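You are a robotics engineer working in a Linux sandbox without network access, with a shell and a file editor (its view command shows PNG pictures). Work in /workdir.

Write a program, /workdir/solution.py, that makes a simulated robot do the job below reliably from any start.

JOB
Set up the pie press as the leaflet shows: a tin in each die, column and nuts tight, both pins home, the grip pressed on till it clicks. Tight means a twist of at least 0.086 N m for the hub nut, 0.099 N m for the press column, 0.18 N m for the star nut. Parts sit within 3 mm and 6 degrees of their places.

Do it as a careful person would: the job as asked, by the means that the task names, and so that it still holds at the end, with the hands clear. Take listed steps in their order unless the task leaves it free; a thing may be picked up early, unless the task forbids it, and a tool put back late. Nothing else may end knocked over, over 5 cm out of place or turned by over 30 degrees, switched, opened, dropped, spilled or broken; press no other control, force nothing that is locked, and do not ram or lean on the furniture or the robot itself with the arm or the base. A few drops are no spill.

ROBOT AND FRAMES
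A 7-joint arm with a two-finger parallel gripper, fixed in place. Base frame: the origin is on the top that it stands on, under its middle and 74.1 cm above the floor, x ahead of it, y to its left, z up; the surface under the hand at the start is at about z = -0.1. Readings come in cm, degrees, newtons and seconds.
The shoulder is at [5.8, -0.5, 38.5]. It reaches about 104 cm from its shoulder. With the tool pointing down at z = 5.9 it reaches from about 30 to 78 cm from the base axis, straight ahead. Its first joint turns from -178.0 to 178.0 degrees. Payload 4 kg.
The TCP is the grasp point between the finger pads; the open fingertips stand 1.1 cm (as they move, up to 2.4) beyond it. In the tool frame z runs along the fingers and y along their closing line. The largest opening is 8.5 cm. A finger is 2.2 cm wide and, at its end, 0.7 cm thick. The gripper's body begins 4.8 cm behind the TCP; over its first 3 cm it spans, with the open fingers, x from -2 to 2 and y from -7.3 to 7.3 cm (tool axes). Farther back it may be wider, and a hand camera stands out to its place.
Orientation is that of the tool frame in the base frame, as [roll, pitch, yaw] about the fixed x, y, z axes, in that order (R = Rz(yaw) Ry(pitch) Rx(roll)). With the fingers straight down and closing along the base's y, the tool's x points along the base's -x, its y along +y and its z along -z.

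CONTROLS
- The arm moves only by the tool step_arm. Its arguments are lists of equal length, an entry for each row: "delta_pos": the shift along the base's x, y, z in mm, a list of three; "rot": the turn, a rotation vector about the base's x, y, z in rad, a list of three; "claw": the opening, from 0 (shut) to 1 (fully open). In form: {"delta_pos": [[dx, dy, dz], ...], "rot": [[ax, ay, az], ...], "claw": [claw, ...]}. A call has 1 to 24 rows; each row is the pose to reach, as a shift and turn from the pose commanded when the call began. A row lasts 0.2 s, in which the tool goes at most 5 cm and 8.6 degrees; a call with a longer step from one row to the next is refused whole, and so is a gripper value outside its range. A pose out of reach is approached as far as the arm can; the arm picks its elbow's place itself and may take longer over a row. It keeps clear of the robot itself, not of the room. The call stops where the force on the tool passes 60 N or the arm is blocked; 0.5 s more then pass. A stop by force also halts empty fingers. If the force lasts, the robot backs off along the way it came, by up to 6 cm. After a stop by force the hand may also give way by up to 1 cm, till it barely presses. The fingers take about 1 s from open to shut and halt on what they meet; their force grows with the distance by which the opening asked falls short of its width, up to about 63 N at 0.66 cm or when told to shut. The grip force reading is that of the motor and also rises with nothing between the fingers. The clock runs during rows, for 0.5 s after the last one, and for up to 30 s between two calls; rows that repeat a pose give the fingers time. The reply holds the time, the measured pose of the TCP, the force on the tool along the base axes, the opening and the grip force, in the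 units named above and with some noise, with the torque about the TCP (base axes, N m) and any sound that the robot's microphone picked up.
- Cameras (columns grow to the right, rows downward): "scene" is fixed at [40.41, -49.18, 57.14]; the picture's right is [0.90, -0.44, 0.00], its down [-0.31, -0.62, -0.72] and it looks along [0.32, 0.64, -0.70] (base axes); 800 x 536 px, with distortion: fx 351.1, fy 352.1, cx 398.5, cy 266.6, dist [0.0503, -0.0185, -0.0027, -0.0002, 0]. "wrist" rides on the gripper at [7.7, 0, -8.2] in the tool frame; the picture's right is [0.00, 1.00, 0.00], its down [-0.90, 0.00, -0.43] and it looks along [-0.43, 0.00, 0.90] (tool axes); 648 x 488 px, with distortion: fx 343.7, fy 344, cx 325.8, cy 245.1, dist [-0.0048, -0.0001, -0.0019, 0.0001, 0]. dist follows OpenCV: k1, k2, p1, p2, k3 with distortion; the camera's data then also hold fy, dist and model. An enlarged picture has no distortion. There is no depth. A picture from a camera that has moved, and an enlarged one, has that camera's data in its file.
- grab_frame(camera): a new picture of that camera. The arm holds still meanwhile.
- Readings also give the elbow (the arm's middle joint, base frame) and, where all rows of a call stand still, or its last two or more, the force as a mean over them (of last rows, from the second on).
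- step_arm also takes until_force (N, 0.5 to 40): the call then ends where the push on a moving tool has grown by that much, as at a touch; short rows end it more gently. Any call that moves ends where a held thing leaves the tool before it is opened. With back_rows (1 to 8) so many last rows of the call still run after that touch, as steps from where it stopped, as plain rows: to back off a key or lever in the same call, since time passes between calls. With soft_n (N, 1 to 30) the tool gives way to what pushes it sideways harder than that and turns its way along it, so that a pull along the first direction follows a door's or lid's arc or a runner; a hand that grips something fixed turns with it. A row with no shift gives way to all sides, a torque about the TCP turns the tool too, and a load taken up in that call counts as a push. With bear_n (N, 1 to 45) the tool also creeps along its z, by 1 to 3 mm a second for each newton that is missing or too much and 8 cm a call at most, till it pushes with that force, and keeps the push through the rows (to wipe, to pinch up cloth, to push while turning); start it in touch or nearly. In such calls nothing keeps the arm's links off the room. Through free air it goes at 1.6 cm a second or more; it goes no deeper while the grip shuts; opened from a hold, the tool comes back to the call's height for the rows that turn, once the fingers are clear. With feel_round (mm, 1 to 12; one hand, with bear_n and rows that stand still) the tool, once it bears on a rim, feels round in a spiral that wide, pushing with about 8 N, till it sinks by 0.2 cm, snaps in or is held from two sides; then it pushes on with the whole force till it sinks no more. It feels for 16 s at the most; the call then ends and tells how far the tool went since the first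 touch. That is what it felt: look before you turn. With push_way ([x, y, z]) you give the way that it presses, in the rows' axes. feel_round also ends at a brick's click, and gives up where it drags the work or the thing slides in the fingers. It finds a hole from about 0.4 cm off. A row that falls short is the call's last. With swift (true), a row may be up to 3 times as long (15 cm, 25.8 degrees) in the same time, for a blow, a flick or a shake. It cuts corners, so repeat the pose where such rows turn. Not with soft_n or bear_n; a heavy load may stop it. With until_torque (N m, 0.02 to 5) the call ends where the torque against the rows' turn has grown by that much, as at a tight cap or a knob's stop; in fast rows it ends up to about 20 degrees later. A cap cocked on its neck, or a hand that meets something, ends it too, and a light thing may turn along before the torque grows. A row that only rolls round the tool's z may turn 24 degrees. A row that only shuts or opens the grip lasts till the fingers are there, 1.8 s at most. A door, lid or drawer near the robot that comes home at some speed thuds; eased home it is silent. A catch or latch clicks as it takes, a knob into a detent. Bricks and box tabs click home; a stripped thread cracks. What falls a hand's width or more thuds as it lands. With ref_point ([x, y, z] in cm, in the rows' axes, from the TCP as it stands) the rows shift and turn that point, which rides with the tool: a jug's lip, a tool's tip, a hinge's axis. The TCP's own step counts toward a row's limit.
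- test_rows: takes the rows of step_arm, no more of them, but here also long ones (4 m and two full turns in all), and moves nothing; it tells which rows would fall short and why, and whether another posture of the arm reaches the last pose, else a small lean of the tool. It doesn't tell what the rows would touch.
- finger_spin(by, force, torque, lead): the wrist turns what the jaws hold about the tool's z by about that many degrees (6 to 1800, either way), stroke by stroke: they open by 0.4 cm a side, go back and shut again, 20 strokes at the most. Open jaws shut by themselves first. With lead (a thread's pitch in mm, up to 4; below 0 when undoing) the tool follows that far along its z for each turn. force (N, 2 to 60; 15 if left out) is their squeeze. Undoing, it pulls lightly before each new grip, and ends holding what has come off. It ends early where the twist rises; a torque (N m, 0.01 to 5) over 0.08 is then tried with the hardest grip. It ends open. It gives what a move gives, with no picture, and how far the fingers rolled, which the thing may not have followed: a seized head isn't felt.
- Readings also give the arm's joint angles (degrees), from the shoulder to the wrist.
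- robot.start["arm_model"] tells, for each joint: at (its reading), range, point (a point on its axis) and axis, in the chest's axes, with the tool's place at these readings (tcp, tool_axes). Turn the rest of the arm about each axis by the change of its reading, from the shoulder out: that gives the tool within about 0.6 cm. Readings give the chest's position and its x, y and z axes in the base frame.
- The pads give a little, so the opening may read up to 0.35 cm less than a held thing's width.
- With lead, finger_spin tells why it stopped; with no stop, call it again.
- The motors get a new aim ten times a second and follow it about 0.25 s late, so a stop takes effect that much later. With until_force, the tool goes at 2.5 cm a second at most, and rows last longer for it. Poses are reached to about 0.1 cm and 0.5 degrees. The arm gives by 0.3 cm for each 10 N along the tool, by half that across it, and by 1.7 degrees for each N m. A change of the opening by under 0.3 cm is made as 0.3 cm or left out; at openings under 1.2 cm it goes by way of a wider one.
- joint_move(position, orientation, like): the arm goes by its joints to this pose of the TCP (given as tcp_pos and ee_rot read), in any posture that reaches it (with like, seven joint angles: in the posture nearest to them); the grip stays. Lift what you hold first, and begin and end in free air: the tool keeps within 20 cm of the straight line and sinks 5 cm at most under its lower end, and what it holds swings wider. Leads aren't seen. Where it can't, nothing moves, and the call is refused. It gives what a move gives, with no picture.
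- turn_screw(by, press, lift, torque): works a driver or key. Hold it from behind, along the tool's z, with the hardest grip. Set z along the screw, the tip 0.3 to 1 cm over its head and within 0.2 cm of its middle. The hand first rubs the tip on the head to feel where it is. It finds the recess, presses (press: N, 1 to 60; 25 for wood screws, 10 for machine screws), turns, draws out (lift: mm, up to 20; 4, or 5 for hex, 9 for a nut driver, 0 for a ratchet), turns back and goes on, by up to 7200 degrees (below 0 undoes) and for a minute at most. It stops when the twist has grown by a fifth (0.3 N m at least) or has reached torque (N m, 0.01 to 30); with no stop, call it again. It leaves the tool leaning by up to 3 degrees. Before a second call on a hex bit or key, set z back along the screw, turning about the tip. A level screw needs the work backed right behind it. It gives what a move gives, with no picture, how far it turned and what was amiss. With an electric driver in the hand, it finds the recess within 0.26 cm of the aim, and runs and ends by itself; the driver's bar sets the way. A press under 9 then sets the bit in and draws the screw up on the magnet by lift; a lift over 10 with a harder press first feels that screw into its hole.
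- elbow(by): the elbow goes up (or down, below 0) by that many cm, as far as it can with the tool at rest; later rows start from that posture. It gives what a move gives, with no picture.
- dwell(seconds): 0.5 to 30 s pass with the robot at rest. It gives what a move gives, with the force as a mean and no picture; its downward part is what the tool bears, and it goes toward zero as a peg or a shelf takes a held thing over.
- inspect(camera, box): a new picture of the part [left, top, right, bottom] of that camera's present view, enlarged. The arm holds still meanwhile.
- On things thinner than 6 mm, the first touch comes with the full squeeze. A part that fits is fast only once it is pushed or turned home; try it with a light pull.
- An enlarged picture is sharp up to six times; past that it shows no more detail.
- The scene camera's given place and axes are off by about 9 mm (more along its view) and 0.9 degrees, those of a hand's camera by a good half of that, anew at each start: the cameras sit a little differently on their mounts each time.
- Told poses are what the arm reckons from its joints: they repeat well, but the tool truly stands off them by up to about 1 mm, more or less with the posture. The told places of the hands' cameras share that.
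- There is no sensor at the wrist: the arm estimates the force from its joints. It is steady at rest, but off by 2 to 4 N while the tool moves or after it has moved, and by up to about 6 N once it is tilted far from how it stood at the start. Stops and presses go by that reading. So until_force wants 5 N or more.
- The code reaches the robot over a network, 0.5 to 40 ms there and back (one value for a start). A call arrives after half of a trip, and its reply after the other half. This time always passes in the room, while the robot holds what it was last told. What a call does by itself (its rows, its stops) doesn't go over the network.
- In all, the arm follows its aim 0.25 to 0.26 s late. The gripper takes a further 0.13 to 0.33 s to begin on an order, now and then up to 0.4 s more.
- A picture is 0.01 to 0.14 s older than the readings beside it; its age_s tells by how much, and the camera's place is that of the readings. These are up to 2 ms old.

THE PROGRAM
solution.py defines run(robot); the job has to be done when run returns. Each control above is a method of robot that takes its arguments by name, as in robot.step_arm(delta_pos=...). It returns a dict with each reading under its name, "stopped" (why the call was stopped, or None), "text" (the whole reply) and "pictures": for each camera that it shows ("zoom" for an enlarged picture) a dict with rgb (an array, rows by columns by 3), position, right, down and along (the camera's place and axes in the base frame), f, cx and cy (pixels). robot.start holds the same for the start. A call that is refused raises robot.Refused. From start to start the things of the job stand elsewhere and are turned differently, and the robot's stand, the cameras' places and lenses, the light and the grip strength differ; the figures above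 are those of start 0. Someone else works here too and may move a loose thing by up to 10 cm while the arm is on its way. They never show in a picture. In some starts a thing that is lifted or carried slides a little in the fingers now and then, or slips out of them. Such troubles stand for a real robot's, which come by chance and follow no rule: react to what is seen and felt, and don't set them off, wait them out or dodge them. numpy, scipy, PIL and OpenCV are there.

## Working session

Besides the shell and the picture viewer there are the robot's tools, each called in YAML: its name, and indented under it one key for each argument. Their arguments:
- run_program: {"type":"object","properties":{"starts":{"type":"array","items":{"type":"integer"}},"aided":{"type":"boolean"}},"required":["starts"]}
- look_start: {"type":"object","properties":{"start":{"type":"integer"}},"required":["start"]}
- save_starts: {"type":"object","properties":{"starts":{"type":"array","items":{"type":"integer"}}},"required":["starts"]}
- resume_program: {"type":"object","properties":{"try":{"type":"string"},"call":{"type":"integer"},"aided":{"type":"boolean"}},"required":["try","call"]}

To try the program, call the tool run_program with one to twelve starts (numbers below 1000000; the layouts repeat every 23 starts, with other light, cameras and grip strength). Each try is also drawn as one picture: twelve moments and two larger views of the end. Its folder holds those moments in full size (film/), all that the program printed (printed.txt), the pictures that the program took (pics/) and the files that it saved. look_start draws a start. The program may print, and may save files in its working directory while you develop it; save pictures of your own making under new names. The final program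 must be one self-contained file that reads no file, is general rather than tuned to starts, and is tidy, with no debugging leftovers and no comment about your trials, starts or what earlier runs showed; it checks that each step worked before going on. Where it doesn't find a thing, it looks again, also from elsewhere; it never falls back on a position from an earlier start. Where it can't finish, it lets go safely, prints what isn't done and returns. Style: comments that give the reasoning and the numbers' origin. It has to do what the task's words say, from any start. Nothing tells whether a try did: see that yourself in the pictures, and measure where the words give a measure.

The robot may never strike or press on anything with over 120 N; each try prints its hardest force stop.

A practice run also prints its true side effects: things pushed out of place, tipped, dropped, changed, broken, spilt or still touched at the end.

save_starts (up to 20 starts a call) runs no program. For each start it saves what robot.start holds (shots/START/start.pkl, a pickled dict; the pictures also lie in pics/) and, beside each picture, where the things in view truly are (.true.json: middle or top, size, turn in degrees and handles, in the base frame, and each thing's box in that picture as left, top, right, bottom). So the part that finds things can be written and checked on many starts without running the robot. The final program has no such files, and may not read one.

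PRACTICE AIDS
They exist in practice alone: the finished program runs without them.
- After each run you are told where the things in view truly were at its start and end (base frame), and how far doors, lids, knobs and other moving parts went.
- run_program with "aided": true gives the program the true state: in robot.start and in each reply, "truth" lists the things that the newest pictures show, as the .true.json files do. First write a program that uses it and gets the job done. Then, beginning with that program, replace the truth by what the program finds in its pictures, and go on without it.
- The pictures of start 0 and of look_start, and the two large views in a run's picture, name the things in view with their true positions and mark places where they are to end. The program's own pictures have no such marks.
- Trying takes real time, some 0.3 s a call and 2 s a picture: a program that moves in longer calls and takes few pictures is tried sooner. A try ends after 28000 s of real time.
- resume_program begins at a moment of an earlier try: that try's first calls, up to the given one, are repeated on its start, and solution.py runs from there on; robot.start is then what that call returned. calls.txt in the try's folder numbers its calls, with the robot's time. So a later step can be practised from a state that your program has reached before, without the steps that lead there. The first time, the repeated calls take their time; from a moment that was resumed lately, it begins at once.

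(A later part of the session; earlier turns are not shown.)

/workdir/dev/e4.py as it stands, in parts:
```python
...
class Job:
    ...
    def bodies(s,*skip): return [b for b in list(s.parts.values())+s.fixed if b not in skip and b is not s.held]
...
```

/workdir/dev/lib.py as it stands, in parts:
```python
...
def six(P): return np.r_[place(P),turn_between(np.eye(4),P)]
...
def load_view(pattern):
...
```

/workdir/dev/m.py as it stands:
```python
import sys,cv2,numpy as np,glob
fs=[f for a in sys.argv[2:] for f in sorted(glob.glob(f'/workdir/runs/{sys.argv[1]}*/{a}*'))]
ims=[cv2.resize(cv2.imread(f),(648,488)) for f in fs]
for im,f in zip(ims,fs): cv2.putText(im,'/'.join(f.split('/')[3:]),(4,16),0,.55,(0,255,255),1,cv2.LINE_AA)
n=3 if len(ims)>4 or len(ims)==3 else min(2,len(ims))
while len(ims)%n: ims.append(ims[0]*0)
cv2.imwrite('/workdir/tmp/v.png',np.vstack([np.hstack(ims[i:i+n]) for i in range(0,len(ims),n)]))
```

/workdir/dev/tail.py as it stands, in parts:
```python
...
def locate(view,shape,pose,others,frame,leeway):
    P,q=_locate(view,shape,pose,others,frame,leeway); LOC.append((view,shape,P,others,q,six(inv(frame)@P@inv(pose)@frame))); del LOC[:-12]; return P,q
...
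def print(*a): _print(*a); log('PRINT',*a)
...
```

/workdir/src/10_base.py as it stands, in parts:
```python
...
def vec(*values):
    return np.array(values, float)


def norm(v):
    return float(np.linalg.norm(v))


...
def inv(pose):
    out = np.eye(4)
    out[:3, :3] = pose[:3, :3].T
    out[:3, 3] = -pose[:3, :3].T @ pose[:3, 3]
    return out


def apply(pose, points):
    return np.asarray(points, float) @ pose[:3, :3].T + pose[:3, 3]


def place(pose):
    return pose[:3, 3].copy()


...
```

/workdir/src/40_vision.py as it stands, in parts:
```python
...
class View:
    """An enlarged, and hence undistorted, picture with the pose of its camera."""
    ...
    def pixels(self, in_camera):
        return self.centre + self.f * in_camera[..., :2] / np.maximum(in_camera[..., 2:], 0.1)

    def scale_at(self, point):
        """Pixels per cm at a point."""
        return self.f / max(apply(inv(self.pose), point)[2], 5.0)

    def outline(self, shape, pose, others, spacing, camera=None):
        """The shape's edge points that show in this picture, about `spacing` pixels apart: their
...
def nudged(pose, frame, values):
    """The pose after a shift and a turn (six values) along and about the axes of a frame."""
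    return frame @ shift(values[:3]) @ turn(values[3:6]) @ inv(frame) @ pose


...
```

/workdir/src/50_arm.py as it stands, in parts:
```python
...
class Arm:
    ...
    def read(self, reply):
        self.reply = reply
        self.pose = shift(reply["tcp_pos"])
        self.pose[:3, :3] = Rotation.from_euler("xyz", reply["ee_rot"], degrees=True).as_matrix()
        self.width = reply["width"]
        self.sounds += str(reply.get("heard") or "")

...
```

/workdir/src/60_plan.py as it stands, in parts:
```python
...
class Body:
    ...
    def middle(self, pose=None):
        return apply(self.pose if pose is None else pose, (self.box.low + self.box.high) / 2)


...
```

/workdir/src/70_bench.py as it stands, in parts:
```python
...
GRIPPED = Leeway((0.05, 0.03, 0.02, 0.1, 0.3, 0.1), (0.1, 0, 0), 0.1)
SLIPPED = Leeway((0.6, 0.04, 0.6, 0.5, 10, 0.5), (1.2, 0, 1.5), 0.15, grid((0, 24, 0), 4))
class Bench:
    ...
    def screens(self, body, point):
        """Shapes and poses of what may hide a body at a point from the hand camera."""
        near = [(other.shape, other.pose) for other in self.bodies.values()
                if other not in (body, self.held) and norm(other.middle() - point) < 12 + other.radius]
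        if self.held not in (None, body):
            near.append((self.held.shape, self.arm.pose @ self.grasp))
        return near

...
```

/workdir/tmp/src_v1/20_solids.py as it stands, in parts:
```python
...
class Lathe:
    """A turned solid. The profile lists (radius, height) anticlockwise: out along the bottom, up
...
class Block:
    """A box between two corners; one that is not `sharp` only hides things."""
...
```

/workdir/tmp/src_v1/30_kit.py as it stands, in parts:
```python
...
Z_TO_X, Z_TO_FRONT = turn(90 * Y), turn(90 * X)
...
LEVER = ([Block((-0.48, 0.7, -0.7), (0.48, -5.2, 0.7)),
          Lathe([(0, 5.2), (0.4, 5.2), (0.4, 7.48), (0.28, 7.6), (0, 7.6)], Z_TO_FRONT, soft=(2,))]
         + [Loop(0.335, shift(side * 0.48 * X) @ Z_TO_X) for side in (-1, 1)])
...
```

```bash
cd /workdir && sed -e 's/  */ /g' runs/024_start12/log.txt | cut -c1-220 | tail -n +151
```

```text
PRINT Trying the tin 4 again: the tin 4 is not in the fingers.
LET GO call 278
press again 0.93 [-0.02 0.01 0. 0. 0. -0.08]
take tin 4 hold 0 lean 1 twist 27 load 0.66 call 282
 s70 tin 4 [0.19, 0.23] [ 0.23 0.54 0. 0. 0. -0.05] NONE [ 0.35 0.57 -0.45 -2.31 -0.5 13.96] T[-0.08 -0.09 -1.94] tilt 0 yaw 133.0
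SEARCH tin 4 call 285
 cand 72 0.81 [38.94 -4.55 -0.67] 1.0 T[-0.06 -0.08 -0.02] tilt 0 yaw 133.0
 cand 73 0.28 [39.09 -5.19 -0.67] -1.0 T[-0.22 0.56 -0.02] tilt 0 yaw 133.0
 cand 74 0.34 [39.41 3.97 -0.67] -1.0 T[-0.53 -8.6 -0.02] tilt 0 yaw 133.0
 cand 75 0.24 [32.19 4.42 -0.67] 1.0 T[ 6.68 -9.05 -0.02] tilt 0 yaw 133.0
 cand 76 0.23 [31.33 5.4 -0.67] -1.0 T[ 7.54 -10.03 -0.02] tilt 0 yaw 133.0
take tin 4 hold 0 lean 0 twist 37 load 0.65 call 292
 s77 tin 4 [0.7, 0.89] [ 0.03 -0.03 0. 0. 0. 1.39] WIDE [ 0.04 -0.01 0.04 -0.42 0.29 0.8 ] T[-0.03 -0.05 -0.07] tilt 0 yaw 133.0
 gripped 5.04 18.8 [-0.7, -0.8, 2.6] [ 54 53 28 110 -49 30 81]
 h78 tin 4 [0.9, 0.9] [ 0.02 0.02 0.03 0. -0. 0. ] T[ 0. -0.05 -0.04] tilt 0 yaw 133.0
 h79 tin 4 [0.81, 0.82] [ 0. 0.05 -0.01 -0.02 -0.16 -0. ] T[ 0. -0.02 -0.03] tilt 0 yaw 43.0
 offer [-0. 0. 0.] [ 25 61 56 85 -54 63 25]
 push [0.03 0.02 0.01] dF [ 0.71 -1.93 -2.4 ] 5.04 18.2 call 304
 h80 tin 4 [0.82, 0.82] [-0.01 -0.04 0.01 -0.04 0.06 -0. ] T[-0.04 -0.02 -0.08] tilt 0 yaw 43.0
 s81 tin 4 [0.83, 0.48] [ 0.04 0.01 0.01 -0. 0.13 -0. ] T[ 0.04 -0.08 -0.06] tilt 0 yaw 44.0
=== state tin4 call 309 t 787.6 real 1150
take punch hold 0 lean 0 twist 29 load 0.58 call 309
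 s82 punch [0.84, 0.91] [ 0.06 -0.01 0. 0. 0. -0. ] WIDE [ 0.06 0. 0.04 0.01 0.18 -0.1 ] T[-0.02 -0.09 -0.08] tilt 0 yaw 133.0
 gripped 1.16 26.9 [-0.5, 0.9, 2.6] [ 55 41 32 126 -53 26 81]
 h83 punch [0.75, 0.75] [ 0.03 0.02 0. 0.1 0.13 -0. ] T[-0.01 0.02 -0.01] tilt 0 yaw 132.0
 h84 punch [0.64, 0.64] [ 0.01 0.02 0. -0.04 -0.07 0. ] T[ 0.02 0.01 -0.06] tilt 0 yaw 92.0
 offer [0. 0. 0.] [ 15 54 51 81 -44 65 65]
 push [ 0. -0.02 0.05] dF [0.14 0.89 2.4 ] 1.16 26.8 call 321
 h85 punch [0.73, 0.71] [-0.03 -0.01 -0. 0.03 0.07 -0. ] T[ 0.01 -0.01 -0.03] tilt 0 yaw 92.0
 s86 punch [0.88, 0.89] [-0.05 0. 0.04 0.03 -0.08 -0. ] T[-0.02 -0.04 0.01] tilt 0 yaw 92.0
=== state punch call 326 t 815.7 real 1184
take head hold 0 lean 0 twist 24 load 0.56 call 326
 s87 head [0.75, 0.76] [ 0.09 -0.02 0. 0. 0. 0.02] T[-0.01 -0.1 -0.03] tilt 0 yaw 133.0
 gripped 2.2 30.8 [0.7, 0.5, 2.7] [ 38 46 28 129 -70 21 93]
 h88 head [0.71, 0.73] [ 0.02 0.04 -0.04 0.05 -0.43 -0.02] T[ 0.03 -0.02 -0.04] tilt 0 yaw 133.0
 h89 head [0.69, 0.7] [-0.01 -0.02 -0.03 0.04 -0.19 -0.02] T[ 0.06 -0.04 -0.09] tilt 0 yaw 133.0
 offer [0. 0. 0.] [ 13 44 50 82 -36 69 84]
 push [ 0.01 -0.06 0.41] STOP dF [1.88 0.72 1.3 ] 2.2 31.0 call 338
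 h90 head [0.69, 0.69] [ 0.02 0.01 -0.02 0.01 0.48 -0. ] T[ 0.05 -0.03 -0.09] tilt 0 yaw 132.0
 s91 head [0.74, 0.78] [ 0.05 -0.01 -0.01 0.1 0.05 0.04] T[-0.02 -0.05 0.04] tilt 1 yaw 133.0
=== state head call 343 t 844.1 real 1235
take lever hold 0 lean 0 twist 39 load 0.69 call 343
 s92 lever [0.74, 0.73] [ 0.13 -0. 0. 0. 0. 0.27] T[ 0.08 -0. -0.04] tilt 90 yaw 133.0
 gripped 1.0 31.4 [0.0, -0.1, 0.7] [ 26 57 36 103 -54 38 84]
 h93 lever [0.65, 0.75] [-0.03 0.02 0.01 0.01 -0.14 -0.05] WIDE [-0.28 0.02 0.37 0.16 -2.9 -0.41] T[ 0.03 -0.25 0.37] tilt 90 yaw 133.0
 !moved 353 press lever [-0.02 4.61 16.71] 87 133.0
 h94 lever [0.61, 0.7] [-0.09 0.02 -0.01 0.03 0.05 -0.03] WIDE [ 0.27 0.02 -0.55 0.1 0.3 0.27] T[ 0. 0.05 -0.12] tilt 87 yaw 133.0
 offer [ 0. -0. 0.] [ 12 48 46 83 -40 64 84]
 push [-0.02 -0.06 0.3 ] dF [-0.58 0.4 4.3 ] 1.0 31.6 call 355
 h95 lever [0.71, 0.74] [ 0.01 0.03 0. 0.05 0.07 -0.12] T[ 0.07 0.02 -0.2 ] tilt 88 yaw 133.0
 push [-0.07 -0.02 0.28] dF [ 4.05 -0.19 5.09] 1.0 31.8 call 359
 h96 lever [0.68, 0.7] [ 0.01 -0.01 -0. 0.03 0.16 -0. ] T[ 0.04 0.04 -0.19] tilt 88 yaw 133.0
 push [-0.02 -0.02 0.25] dF [1.76 0.42 7.4 ] 1.0 32.3 call 363
 h97 lever [0.65, 0.73] [-0.09 0. -0.01 0.03 0.06 -0.07] WIDE [ 0.02 -0. -0.17 0.57 -2. -0.07] T[ 0.04 0.06 -0.3 ] tilt 88 yaw 133.0
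 push [-0.06 -0.03 0.57] STOP dF [-1.94 -2.56 3.5 ] 1.0 31.6 call 367
 h98 lever [0.75, 0.85] [ 0.01 -0.02 0.02 0.03 0.15 -0.04] WIDE [-0.04 -0.04 0.39 0.78 4.2 0.32] T[-0.02 0.03 0.04] tilt 86 yaw 132.0
 push [0.08 0.01 0. ] dF [ 2.4 3.5 -0.1] 1.0 31.5 call 369
 s99 lever [0.74, 0.78] [-0.07 0.02 -0.03 -0.03 -0.07 0.42] T[ 0.01 -0.03 0.01] tilt 91 yaw 133.0
=== state lever call 373 t 887.8 real 1317
take star nut hold 0 lean 0 twist 42 load 0.51 call 373
 s100 star nut [0.76, 0.76] [0.09 0.01 0. 0. 0. 0.02] 
 gripped 3.35 28.7 [0.6, 0.6, 1.7] [ 15 51 -19 139 -59 -17 103]
 h101 star nut [0.78, 0.78] [-0.07 0.02 -0.02 0.01 -0.1 -0.01] 
 h102 star nut [0.75, 0.75] [ 0.04 0.01 0.01 0. 0.06 -0. ] 
 offer [ 0. -0.07 0.04] [ 15 48 58 88 -43 67 64]
 push [0.02 0.03 0.44] STOP dF [1.68 0.32 0.1 ] 3.35 29.2 call 386
 h103 star nut [0.76, 0.76] [0.03 0.02 0.02 0. 0.06 0.02] 
 !call 388 finger_spin {'fingers rolled': 950.0, 'strokes': 6} [15.9, 52.2, 59.1, 89.9, -47.0, 65.3, -163.8] [38.5, 8.39, 63.91]
 !call 389 finger_spin {'fingers rolled': 720.0, 'strokes': 5} [13.6, 50.3, 54.5, 90.2, -44.4, 62.9, -165.7] [37.99, 6.88, 64.92]
 !call 390 finger_spin {'stopped': 'the twist at the wrist rose to the torque asked for', 'fingers rolled': 501.0, 'strokes': 5} [3.0, 43.8, 32.7, 89.4, -26.0, 54.6, -88.9] [35.4, 0.91, 68.6]
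 s104 star nut [0.8, 0.8] [-0.08 0.03 0. 0. 0.01 -0.3 ] 
 !call 395 joint_move {} [26.3, 28.4, 33.4, 79.4, -15.6, 76.6, 97.4] [24.51, 8.41, 75.29]
=== state starnut call 396 t 1107.7 real 1776
take pivot pin hold 0 lean 0 twist -74 load 0.68 call 396
 s105 pivot pin [0.94, 0.94] [-0.01 -0.1 0. 0. 0. 2.41] T[ 0.05 -0.04 -0.04] tilt 90 yaw 44.0
 gripped 1.56 26.6 [-0.1, -0.1, 2.2] [ 55 61 46 106 -65 44 -16]
 h106 pivot pin [0.78, 0.9] [-0. 0.02 0. 0. 0.02 -0.17] WIDE [-0. 0.05 0. 0. 0.13 -0.81] T[ 0.05 -0.08 -0.04] tilt 90 yaw 45.0
 h107 pivot pin [0.92, 0.92] [-0.03 0.01 0. -0. -0.02 -0.02] T[-0.02 -0.04 -0.05] tilt 90 yaw -136.0
 offer [-0.01 -0.02 0. ] [ 32 61 62 85 -36 71 -15]
 push [-0.01 0.01 0.1 ] dF [-0.56 0.2 1.63] 1.56 26.7 call 410
 h108 pivot pin [0.81, 0.75] [ 0.03 0. 0.01 -0. -0.01 0. ] T[ 0.04 -0.03 -0.08] tilt 90 yaw -138.0
 s109 pivot pin [0.8, 0.86] [-0.01 -0. 0.01 0.13 0.13 -0.78] WIDE [-0.02 0.03 0.03 -1.54 -1.97 -0.08] T[-0. -0.08 -0. ] tilt 93 yaw -129.0
=== state pivotpin call 415 t 1136.4 real 1812
 s110 lever [0.76, 0.75] [ 0.11 0.01 0.01 -0.02 -0.02 -0.04] T[ 0. -0.02 -0. ] tilt 91 yaw 133.0
take grip hold 0 lean 0 twist 30 load 0.66 call 418
 s111 grip [0.79, 0.82] [ 0.09 -0.02 0. 0. -0. 0.09] 
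 gripped 2.31 26.7 [0.2, -0.2, 1.2] [ 27 53 22 107 -42 27 67]
 h112 grip [0.82, 0.84] [ 0.02 0.05 -0.01 0. 0.05 0.31] 
 h113 grip [0.77, 0.77] [-0.06 -0.03 -0. 0. -0.11 0.08] 
 offer [0. 0. 0.] [ 11 58 33 62 -30 66 63]
 push [0.02 0.05 0.05] dF [1.36 2.1 0.45] 2.31 26.7 call 431
 h114 grip [0.8, 0.79] [ 0.06 -0. 0.01 0. -0.02 0.01] 
 !call 433 step_arm {'heard': 'snap'} [9.5, 54.2, 32.2, 72.4, -29.6, 61.3, 68.9] [40.01, 5.01, 62.78]
 push 12 [-0.01 0.05 0.19] dF [-0.36 -1.2 1.85] 2.31 26.5 call 433
 s115 grip [0.8, 0.8] [ 0. -0. -0.14 -0.8 0.86 -0.06] 
=== state grip call 437 t 1167.7 real 1851
PRINT The pie press is set up.
END real 1853
```

View /workdir/runs/024_start7/film.png

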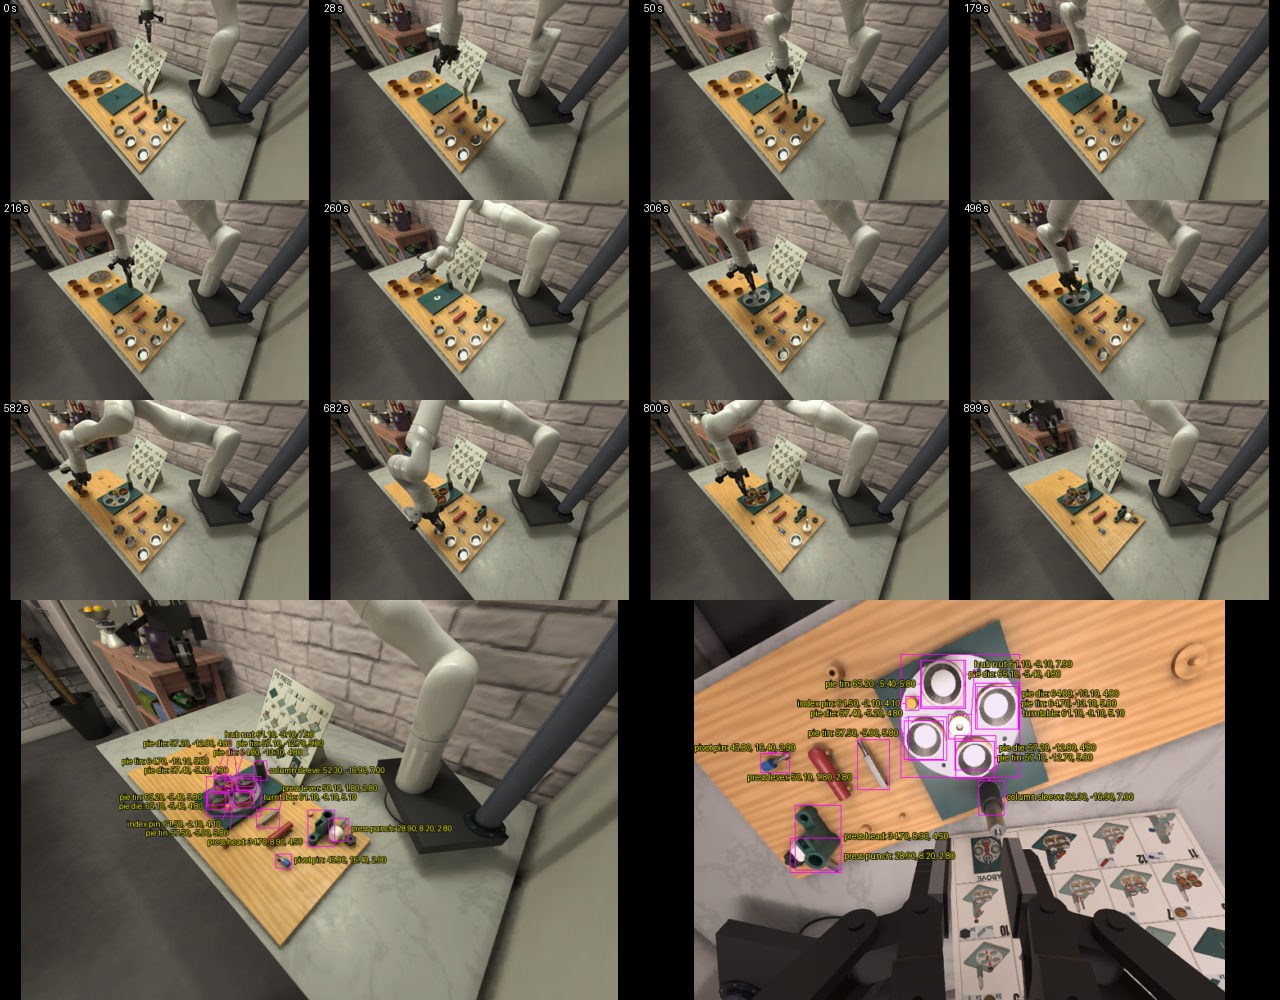

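```bash
cd /workdir && sed -e 's/  */ /g' runs/024_start7/log.txt | cut -c1-230 | grep -E "PRINT|SEARCH|!call|!moved|^take|NONE|===" | tail -n +14; sed -n '/^3[5-9][0-9] /p' runs/024_start7/calls.txt | cut -c1-120 | head -40
```

```text
take hub nut hold 0 lean 0 twist 29 load 0.86 call 94
 !call 109 finger_spin {'fingers rolled': 950.0, 'strokes': 6} [14.5, 61.3, 47.0, 82.1, -49.0, 59.2, -165.2] [42.11, 8.6, 58.3]
 !call 110 finger_spin {'fingers rolled': 720.0, 'strokes': 5} [14.4, 61.4, 46.6, 82.3, -49.2, 58.8, -164.8] [42.19, 8.49, 58.2]
 !call 111 finger_spin {'stopped': 'the twist at the wrist rose to the torque asked for', 'fingers rolled': 476.0, 'strokes': 5} [3.7, 55.6, 24.7, 81.7, -27.6, 49.5, -79.7] [40.9, 1.7, 62.0]
 !call 116 joint_move {} [26.6, 28.6, 34.3, 79.3, -16.2, 76.8, 97.8] [24.58, 8.6, 75.29]
=== state hubnut call 117 t 512.6 real 863
take index pin hold 0 lean 0 twist 32 load 0.78 call 117
=== state indexpin call 138 t 539.8 real 895
take die 1 hold 0 lean 10 twist 106 load 0.92 call 138
=== state die1 call 157 t 573.1 real 940
take die 2 hold 0 lean 20 twist 3 load 0.94 call 157
=== state die2 call 175 t 600.7 real 979
take die 3 hold 0 lean 35 twist -3 load 0.97 call 175
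 !moved 178 pie die [-21.39 -11.59 -0.38] 0 132.0
 s43 die 3 [0.08, 0.09] [-0.28 0.16 0. 0. 0. 0. ] NONE [-0.58 0.6 0.31 -9.22 7.48 0.02] T[8.61 0.91 0.02] tilt 0 yaw 132.0
SEARCH die 3 call 178
take die 3 hold 0 lean 20 twist 1 load 0.94 call 185
=== state die3 call 204 t 644.5 real 1039
take die 4 hold 0 lean 55 twist 0 load 0.99 call 204
=== state die4 call 223 t 675.7 real 1083
take tin 1 hold 0 lean 0 twist 25 load 0.75 call 223
=== state tin1 call 240 t 701.5 real 1112
take tin 2 hold 0 lean 0 twist 26 load 0.72 call 240
=== state tin2 call 257 t 725.9 real 1137
take tin 3 hold 0 lean 0 twist 25 load 0.7 call 257
 !call 264 step_arm {'stopped': 'stopped in row 4: the held thing left the tool; the commanded pose is now the measured one'} [6.1, 64.8, -53.0, 97.8, -115.5, -53.3, 155.0] [43.72, 3.19, 56.9]
PRINT Trying the tin 3 again: the tin 3 is not in the fingers.
take tin 3 hold 0 lean 0 twist 25 load 0.7 call 269
 s71 tin 3 [0.18, 0.28] [ 0.46 0.47 0. -0. 0. 0.01] NONE [ 0.29 0.56 -1.11 7.6 1.08 -5.33] T[ 0.02 -0.04 -2.43] tilt 0 yaw 135.0
SEARCH tin 3 call 272
take tin 3 hold 0 lean 0 twist 24 load 0.71 call 279
 !call 286 step_arm {'stopped': 'stopped in row 3: the held thing left the tool; the commanded pose is now the measured one'} [2.5, 71.5, -62.7, 97.5, -106.9, -61.8, 149.0] [45.71, 0.89, 52.42]
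PRINT Trying the tin 3 again: the tin 3 is not in the fingers.
take tin 3 hold 0 lean 0 twist 24 load 0.71 call 291
 s79 tin 3 [0.17, 0.4] [-0.12 0.48 -0. -0. -0. -0.01] NONE [ 0.21 0.61 -0.61 4.98 -0.69 2.97] T[-0.02 0.14 -2.02] tilt 0 yaw 133.0
SEARCH tin 3 call 294
take tin 3 hold 0 lean 0 twist 24 load 0.71 call 301
=== state tin3 call 318 t 800.7 real 1217
take tin 4 hold 0 lean 0 twist 26 load 0.62 call 318
 !call 325 step_arm {'stopped': 'stopped in row 4: the held thing left the tool; the commanded pose is now the measured one'} [-3.3, 67.6, -63.9, 114.5, -102.0, -58.2, 139.1] [44.6, -3.12, 55.01]
 h92 tin 4 [0.19, 0.45] [-0.14 -0. -0.03 -0.02 -0.61 -0. ] NONE [ 0.39 0.02 2.04 0.49 4.28 -0.02] T[-0.07 0.13 -2.88] tilt 0 yaw 136.0
PRINT Trying the tin 4 again: the tin 4 does not show in the fingers.
take tin 4 hold 0 lean 0 twist 26 load 0.63 call 330
 s93 tin 4 [0.17, 0.18] [ 0.13 -0.18 0. 0. -0. -0. ] NONE [ 0.65 0.76 -0.38 6.73 -7.06 -3.52] T[-0.07 0.12 -2.97] tilt 0 yaw 136.0
SEARCH tin 4 call 333
take tin 4 hold 0 lean 0 twist 34 load 0.63 call 340
=== state tin4 call 357 t 849.6 real 1270
take punch hold 0 lean 0 twist 28 load 0.55 call 357
 !call 366 step_arm {'stopped': 'stopped in row 6: the held thing left the tool; the commanded pose is now the measured one', 'heard': 'thud'} [-30.4, 51.5, -82.0, 121.8, -121.5, -64.8, 152.7] [33.5, -17.4, 65.21]
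PRINT Trying the punch again: the punch is not in the fingers.
 !moved 371 press punch [34.28 12.64 -0.28] 104 147.0
take punch hold 0 lean 0 twist 24 load 0.56 call 371
 s107 punch [0.31, 0.31] [ 0.12 0.34 0. -0. 0. -0.12] NONE [-0.28 0.4 -0.06 -8.3 8.5 -0.47] T[ 3.3 8.37 -14.51] tilt 104 yaw 147.0
SEARCH punch call 374
PRINT Trying the punch again: the fingers can't get at the punch.
PRINT Trying the punch again: the fingers can't get at the punch.
PRINT Trying the punch again: the fingers can't get at the punch.
PRINT Stopped: the fingers can't get at the punch. Not fitted: punch, head, lever, star nut, pivot pin, grip.
350 840.6 s inspect
351 842.4 s step_arm
352 845.3 s step_arm
353 845.3 s inspect
354 846.8 s step_arm
355 848.7 s step_arm
356 848.7 s inspect
357 849.6 s step_arm
358 852.0 s step_arm
359 855.8 s step_arm
360 855.8 s inspect
361 857.4 s step_arm
362 859.7 s step_arm
363 861.4 s step_arm
364 862.7 s step_arm
365 862.7 s inspect
366 864.6 s step_arm
367 865.7 s step_arm
368 866.8 s step_arm
369 868.1 s step_arm
370 871.4 s step_arm
371 871.4 s inspect
372 873.7 s step_arm
373 876.9 s step_arm
374 876.9 s inspect
375 878.7 s step_arm
376 878.7 s inspect
377 880.6 s inspect
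378 880.7 s inspect
379 880.8 s inspect
380 880.9 s inspect
381 881.0 s inspect
382 882.5 s step_arm
383 883.8 s step_arm
384 887.1 s step_arm
385 887.1 s inspect
386 888.7 s step_arm
387 890.0 s step_arm
388 891.6 s step_arm
389 891.7 s inspect
```

```bash
cd /workdir && python3 dev/m.py 024_start12 o092 o093 o094 o095 o098 o099
```

```text
(no output)
```

View /workdir/tmp/v.png

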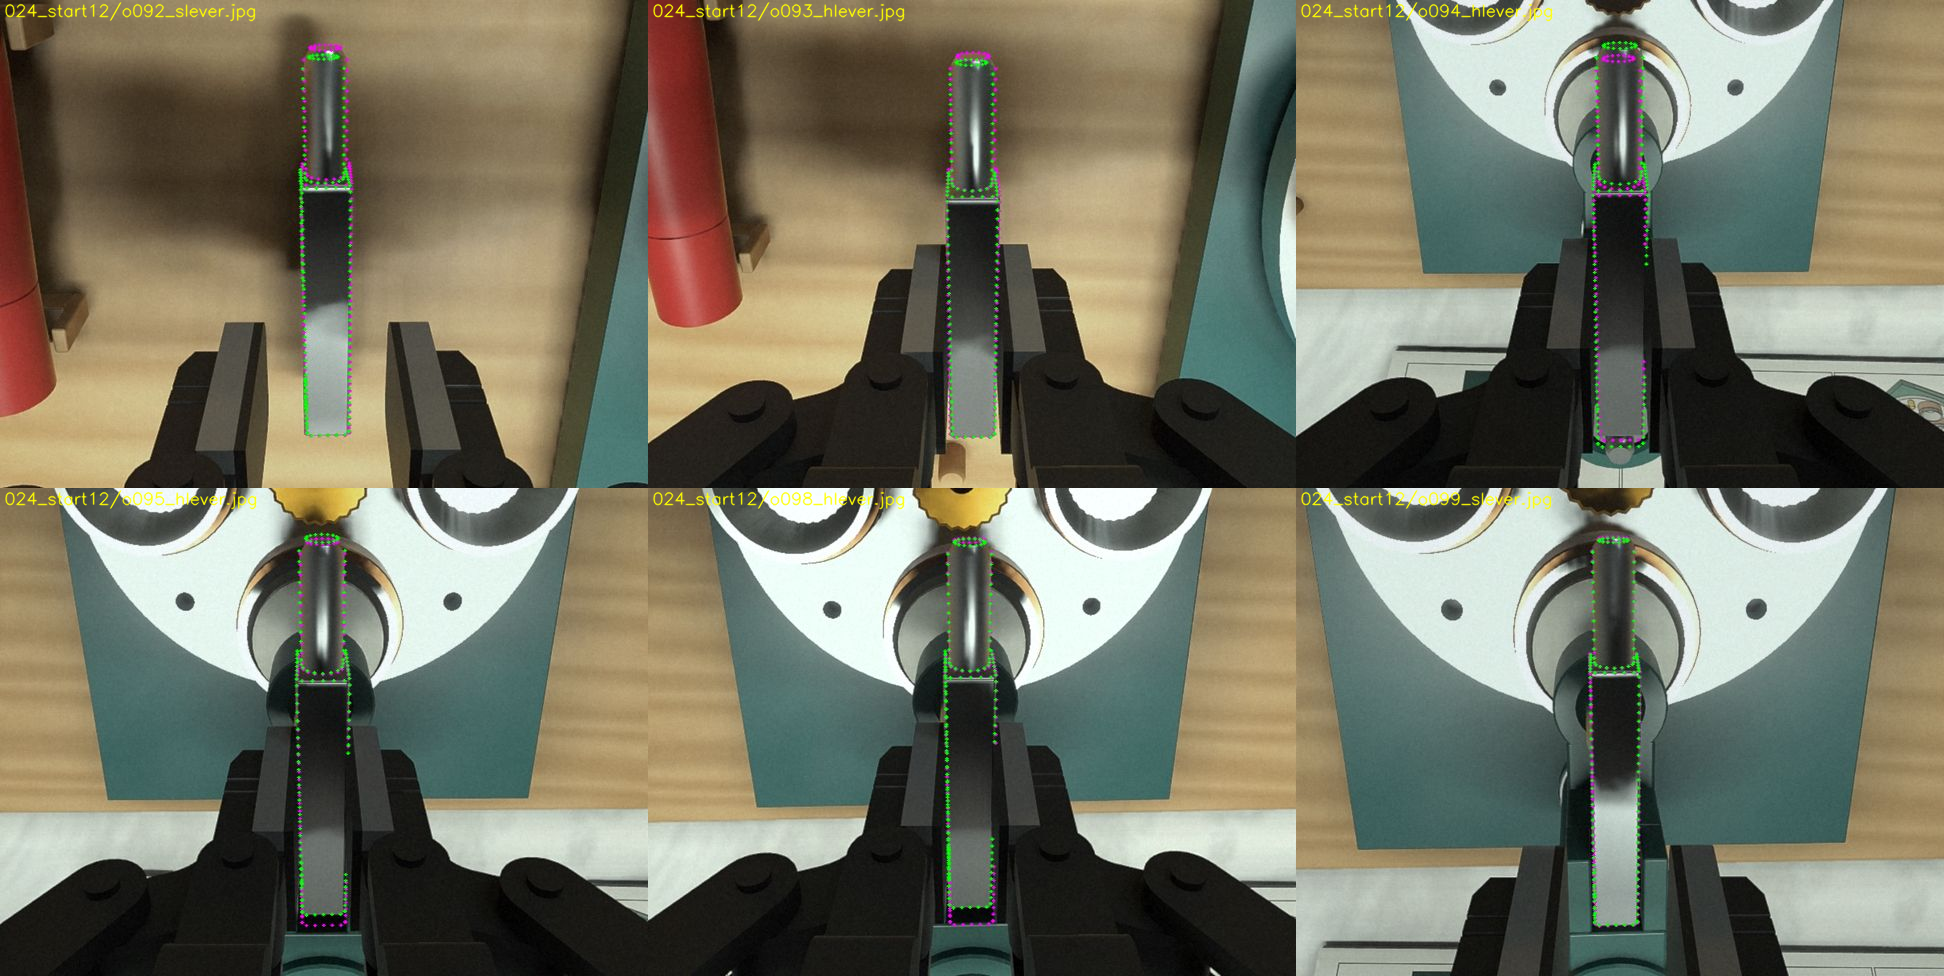

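```bash
cd /workdir && cat > dev/t1.py <<'E'
exec(open('/workdir/dev/lib.py').read())
ims=[]
for n in ('092','093','099'):
    v,poses,j=load_view(f'024_start12/v{n}*')
    im=np.uint8(v.image)[...,::-1]
    a=cv2.resize(im[30:230,280:370],None,fx=4,fy=4,interpolation=cv2.INTER_CUBIC); b=cv2.resize(im[400:450,280:370],None,fx=4,fy=4,interpolation=cv2.INTER_CUBIC)
    p,nn,w=v.outline(LEVER,poses[0],[],5)
    for q in v.pixels(apply(inv(v.pose)@poses[0],p)):
        cv2.circle(a,(int((q[0]+.5-280)*4),int((q[1]+.5-30)*4)),1,(255,0,255),-1); cv2.circle(b,(int((q[0]+.5-280)*4),int((q[1]+.5-400)*4)),1,(255,0,255),-1)
    ims.append(np.vstack([a,b])); print(v.scale_at(place(poses[0])))
cv2.imwrite('v.png',np.hstack(ims))
E
python3 dev/t1.py
```

```text
43.9010064405604
43.98788785856819
43.72131719698103
```

View /workdir/tmp/v.png

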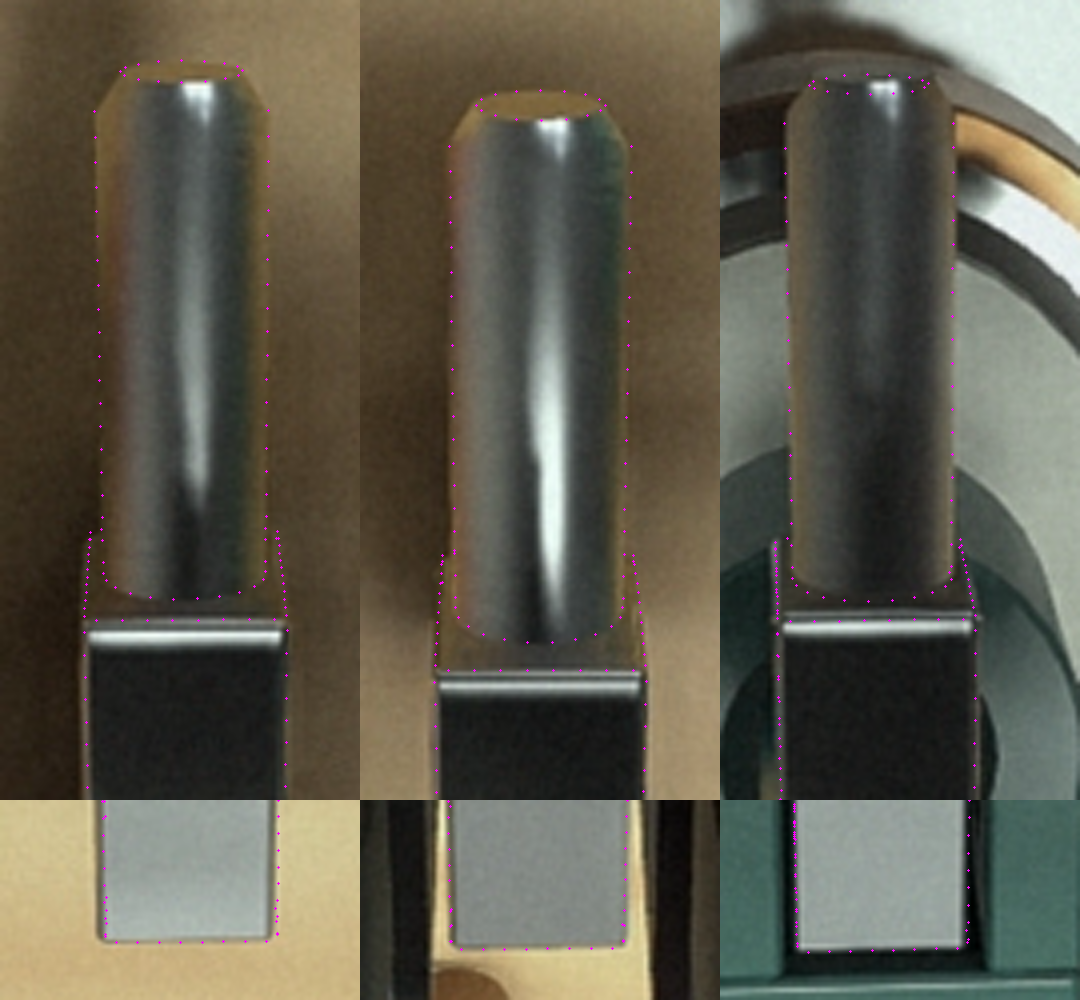

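```bash
cd /workdir && cat > dev/t2.py <<'E'
# in-hand fit test: pretend the part has slid, see whether the fit comes back
exec(open('/workdir/dev/lib.py').read())
P_=float(sys.argv[1]); pats=sys.argv[2:]
_o=View.outline
def outline(s,*a):
    p,n,w=_o(s,*a)
    if len(w) and P_:
        b=w/(((n@n.T)**8)@w+4)**P_; w=b*w.sum()/b.sum()
    return p,n,w
View.outline=outline
rng=np.random.default_rng(0); res={}
for f in sorted(f for p in pats for f in glob.glob('/workdir/runs/'+p)):
    v,poses,j=load_view(f[14:]); part=j.held
    if part is None or len(poses)>2: continue
    if '12/v09' in f and '093' not in f: continue
    hold=part.holds[0]; P0=poses[0]; oth=j.screens(part,part.middle(P0)); r=res.setdefault(part.name.rstrip(' 1234'),[])
    if len(r)>=12: continue
    for d in ([0]*6,[rng.uniform(-.3,.3),0,rng.uniform(.1,.6),0,rng.uniform(-6,6),0]):
        fr=j.arm.pose.copy(); fr[:3,3]=apply(P0,hold.point); P=nudged(P0,fr,np.array(d,float)); fr2=fr.copy(); fr2[:3,3]=apply(P,hold.point)
        (a,qa),(b,qb)=(locate(v,part.shape,P,oth,fr2,l) for l in (GRIPPED,SLIPPED))
        e=six(inv(fr)@b@inv(P0)@fr); r.append([qa,qb-qa,norm(e[:3]),abs(e[4])])
for k,r in res.items():
    r=np.array(r); a,b=r[::2],r[1::2]
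    print(f'{k:10s} still: q {a[:,0].min():.2f} gain<{a[:,1].max():.2f} err {a[:,2].max():.2f} {a[:,3].max():.1f} | slid: gain>{b[:,1].min():.2f} err',np.sort(b[:,2])[-3:],np.sort(b[:,3])[-3:])
E
(time python3 dev/t2.py 0 '024*/v*_h*' > tmp/a.txt) 2>&1 | grep real & python3 dev/t2.py 0.7 '024*/v*_h*' > tmp/b.txt; wait; cat tmp/a.txt; echo; cat tmp/b.txt
```

```text
real	0m29.406s
column     still: q 0.73 gain<0.01 err 0.07 0.2 | slid: gain>0.19 err [0.04 0.06 0.07] [0.06 0.11 0.17]
sleeve     still: q 0.71 gain<0.00 err 0.89 8.2 | slid: gain>0.11 err [0.01 0.08 1.03] [0.02 0.93 8.3 ]
washer     still: q 0.82 gain<0.01 err 0.35 0.4 | slid: gain>0.08 err [0.03 0.05 0.36] [0.31 0.34 0.37]
turntable  still: q 0.87 gain<0.03 err 0.05 0.3 | slid: gain>0.41 err [0.03 0.04 0.05] [0.04 0.25 0.28]
hub nut    still: q 0.62 gain<0.01 err 0.15 0.3 | slid: gain>0.07 err [0.08 0.11 0.15] [0.31 0.37 0.45]
index pin  still: q 0.72 gain<0.06 err 0.58 14.6 | slid: gain>0.11 err [0.02 0.02 0.59] [ 0.08  0.13 14.56]
die        still: q 0.76 gain<0.04 err 0.04 0.5 | slid: gain>0.36 err [0.03 0.03 0.04] [0.12 0.36 0.52]
tin        still: q 0.86 gain<0.01 err 0.02 0.1 | slid: gain>0.43 err [0.01 0.01 0.02] [0.07 0.07 0.1 ]
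punch      still: q 0.65 gain<0.01 err 0.05 0.2 | slid: gain>0.00 err [0.03 0.05 0.14] [0.12 0.2  0.31]
head       still: q 0.69 gain<0.01 err 0.07 0.5 | slid: gain>0.20 err [0.07 0.08] [0.25 0.53]
lever      still: q 0.68 gain<0.01 err 0.37 1.5 | slid: gain>0.05 err [0.44] [2.81]
star nut   still: q 0.75 gain<0.00 err 0.02 0.1 | slid: gain>0.25 err [0.   0.01 0.03] [0.03 0.06 0.11]
pivot pin  still: q 0.81 gain<0.08 err 0.08 5.5 | slid: gain>0.10 err [0.01 0.04 0.09] [0.06 0.19 6.69]
grip       still: q 0.77 gain<0.00 err 0.02 0.1 | slid: gain>0.39 err [0.   0.01 0.02] [0.04 0.12 0.13]

column     still: q 0.71 gain<0.01 err 0.08 0.2 | slid: gain>0.23 err [0.05 0.06 0.08] [0.12 0.18 0.2 ]
sleeve     still: q 0.72 gain<0.00 err 0.87 8.2 | slid: gain>0.13 err [0.01 0.12 1.08] [0.02 1.03 8.6 ]
washer     still: q 0.81 gain<0.01 err 0.37 0.4 | slid: gain>0.08 err [0.03 0.04 0.37] [0.31 0.36 0.48]
turntable  still: q 0.87 gain<0.03 err 0.06 0.3 | slid: gain>0.40 err [0.03 0.04 0.06] [0.04 0.25 0.38]
hub nut    still: q 0.62 gain<0.01 err 0.14 0.5 | slid: gain>0.07 err [0.08 0.13 0.15] [0.33 0.4  0.4 ]
index pin  still: q 0.74 gain<0.04 err 0.60 14.7 | slid: gain>0.13 err [0.03 0.18 0.61] [ 0.06  1.33 14.75]
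die        still: q 0.75 gain<0.04 err 0.04 0.5 | slid: gain>0.37 err [0.02 0.02 0.04] [0.07 0.09 0.36]
tin        still: q 0.85 gain<0.00 err 0.02 0.1 | slid: gain>0.43 err [0.01 0.01 0.02] [0.05 0.06 0.12]
punch      still: q 0.63 gain<0.01 err 0.04 0.1 | slid: gain>0.02 err [0.01 0.04 0.21] [0.03 0.14 0.14]
head       still: q 0.69 gain<0.00 err 0.08 0.5 | slid: gain>0.21 err [0.08 0.08] [0.23 0.51]
lever      still: q 0.71 gain<0.02 err 0.03 0.3 | slid: gain>0.10 err [0.42] [2.67]
star nut   still: q 0.75 gain<0.00 err 0.02 0.1 | slid: gain>0.25 err [0.   0.01 0.02] [0.02 0.06 0.11]
pivot pin  still: q 0.84 gain<0.06 err 0.08 5.0 | slid: gain>0.11 err [0.01 0.03 0.09] [0.09 0.17 5.8 ]
grip       still: q 0.77 gain<0.00 err 0.03 0.2 | slid: gain>0.40 err [0.   0.02 0.03] [0.02 0.2  0.22]
```

```bash
cd /workdir && cat > dev/t3.py <<'E'
exec(open('/workdir/dev/lib.py').read())
_o=View.outline
def outline(s,*a):
    p,n,w=_o(s,*a)
    if len(w) and P_:
        b=w/(((n@n.T)**8)@w+4)**P_; w=b*w.sum()/b.sum()
    return p,n,w
View.outline=outline
V=[load_view(f'024_start12/v{n}*') for n in('092','093','094','099','110')]
g=inv(V[1][2].arm.pose)@V[1][1][0]
T=[V[0][1][0],V[1][1][0],V[2][2].arm.pose@g,V[3][1][0],V[4][1][0]]
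for P_ in (0,.7,1):
  for hw in (.46,.47,.48,.49):
    L=([Block((-hw, 0.7, -0.7), (hw, -5.2, 0.7)),Lathe([(0, 5.2), (0.395, 5.2), (0.395, 7.48), (0.28, 7.6), (0, 7.6)], Z_TO_FRONT, soft=(2,))])
    rng=np.random.default_rng(0); out=[]
    for (v,poses,j),P0 in zip(V,T):
        part=j.bodies['lever']; oth=j.screens(part,part.middle(P0)); fr=j.arm.pose.copy(); fr[:3,3]=apply(P0,(0,-2.6,0))
        P0,q0=locate(v,L,P0,oth,fr,GRIPPED._replace(spread=(.05,.03,.02,.3,.3,.5))); r=[]
        for k in range(5):
            P=nudged(P0,fr,vec(rng.uniform(-.3,.3),0,rng.uniform(.1,.6),0,rng.uniform(-6,6),0)*(k>0)); fr2=fr.copy(); fr2[:3,3]=apply(P,(0,-2.6,0))
            b,qb=locate(v,L,P,oth,fr2,SLIPPED); e=six(inv(fr)@b@inv(P0)@fr); r.append((qb-q0,e[2],e[4]))
        r=np.array(r); out.append(f'{q0:.2f} g{r[:,0].max():.2f} z{r[:,1].min():.2f}..{r[:,1].max():.2f} a{abs(r[:,2]).max():.1f}')
    print(P_,hw,' | '.join(out))
E
python3 dev/t3.py
```

```text
0 0.46 0.74 g-0.04 z0.30..0.70 a26.8 | 0.74 g0.00 z0.02..0.24 a1.8 | 0.74 g0.01 z-0.21..-0.03 a2.7 | 0.83 g0.02 z-0.28..-0.19 a8.1 | 0.78 g0.03 z-0.08..-0.07 a1.9
0 0.47 0.78 g-0.07 z0.27..0.62 a4.7 | 0.70 g0.03 z0.31..0.31 a2.4 | 0.71 g0.06 z-0.27..-0.03 a2.7 | 0.82 g-0.01 z-0.20..0.17 a7.1 | 0.74 g0.10 z-0.41..-0.34 a5.4
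0 0.48 0.75 g-0.01 z0.32..0.57 a6.2 | 0.68 g0.07 z0.06..0.34 a2.5 | 0.73 g0.04 z-0.19..-0.02 a2.5 | 0.74 g0.01 z0.17..0.55 a7.2 | 0.77 g0.06 z-0.39..-0.08 a5.6
0 0.49 0.69 g0.05 z0.60..0.61 a4.6 | 0.65 g0.09 z0.05..0.34 a2.6 | 0.71 g0.01 z-0.33..-0.02 a2.2 | 0.67 g0.07 z0.81..0.84 a2.5 | 0.79 g0.03 z-0.07..0.04 a2.2
0.7 0.46 0.75 g-0.05 z0.31..0.62 a23.0 | 0.77 g0.01 z0.01..0.02 a0.1 | 0.76 g-0.02 z-0.19..-0.10 a2.8 | 0.78 g0.04 z-0.42..-0.25 a1.7 | 0.75 g0.04 z-0.07..-0.07 a1.8
0.7 0.47 0.78 g-0.07 z0.30..0.84 a19.4 | 0.74 g0.01 z0.02..0.32 a2.4 | 0.73 g0.02 z-0.19..-0.03 a2.8 | 0.77 g0.01 z-0.41..-0.14 a3.9 | 0.72 g0.11 z-0.41..-0.33 a5.7
0.7 0.48 0.75 g-0.02 z0.31..0.60 a8.4 | 0.72 g0.02 z0.02..0.33 a2.5 | 0.74 g0.03 z-0.18..-0.02 a2.6 | 0.72 g0.00 z-0.43..-0.28 a1.9 | 0.74 g0.09 z-0.32..-0.07 a5.8
0.7 0.49 0.71 g-0.02 z0.59..0.62 a4.7 | 0.70 g0.02 z0.02..0.33 a2.5 | 0.72 g0.01 z-0.35..-0.02 a2.6 | 0.66 g0.03 z-0.43..-0.25 a1.7 | 0.75 g0.06 z-0.07..0.06 a2.5
1 0.46 0.76 g-0.05 z0.31..0.60 a28.9 | 0.78 g0.01 z-0.10..0.01 a1.2 | 0.77 g0.01 z-0.19..-0.02 a2.9 | 0.75 g0.06 z-0.49..-0.26 a3.7 | 0.73 g0.05 z-0.07..-0.07 a1.8
1 0.47 0.78 g-0.07 z0.30..0.70 a26.7 | 0.77 g-0.00 z0.01..0.33 a2.4 | 0.74 g0.01 z-0.19..-0.01 a2.8 | 0.75 g0.02 z-1.04..-0.29 a9.0 | 0.70 g0.11 z-0.41..-0.08 a5.7
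1 0.48 0.75 g-0.04 z0.31..0.57 a4.8 | 0.75 g0.01 z0.02..0.33 a2.5 | 0.74 g-0.01 z-0.18..-0.06 a2.7 | 0.70 g0.03 z-0.51..-0.30 a2.0 | 0.72 g0.10 z-0.51..-0.07 a5.8
1 0.49 0.71 g-0.01 z0.33..0.72 a5.4 | 0.73 g0.01 z0.02..0.33 a2.5 | 0.74 g0.00 z-0.28..-0.01 a2.7 | 0.66 g0.05 z-0.51..-0.29 a2.0 | 0.73 g0.07 z-0.07..0.06 a2.6
```

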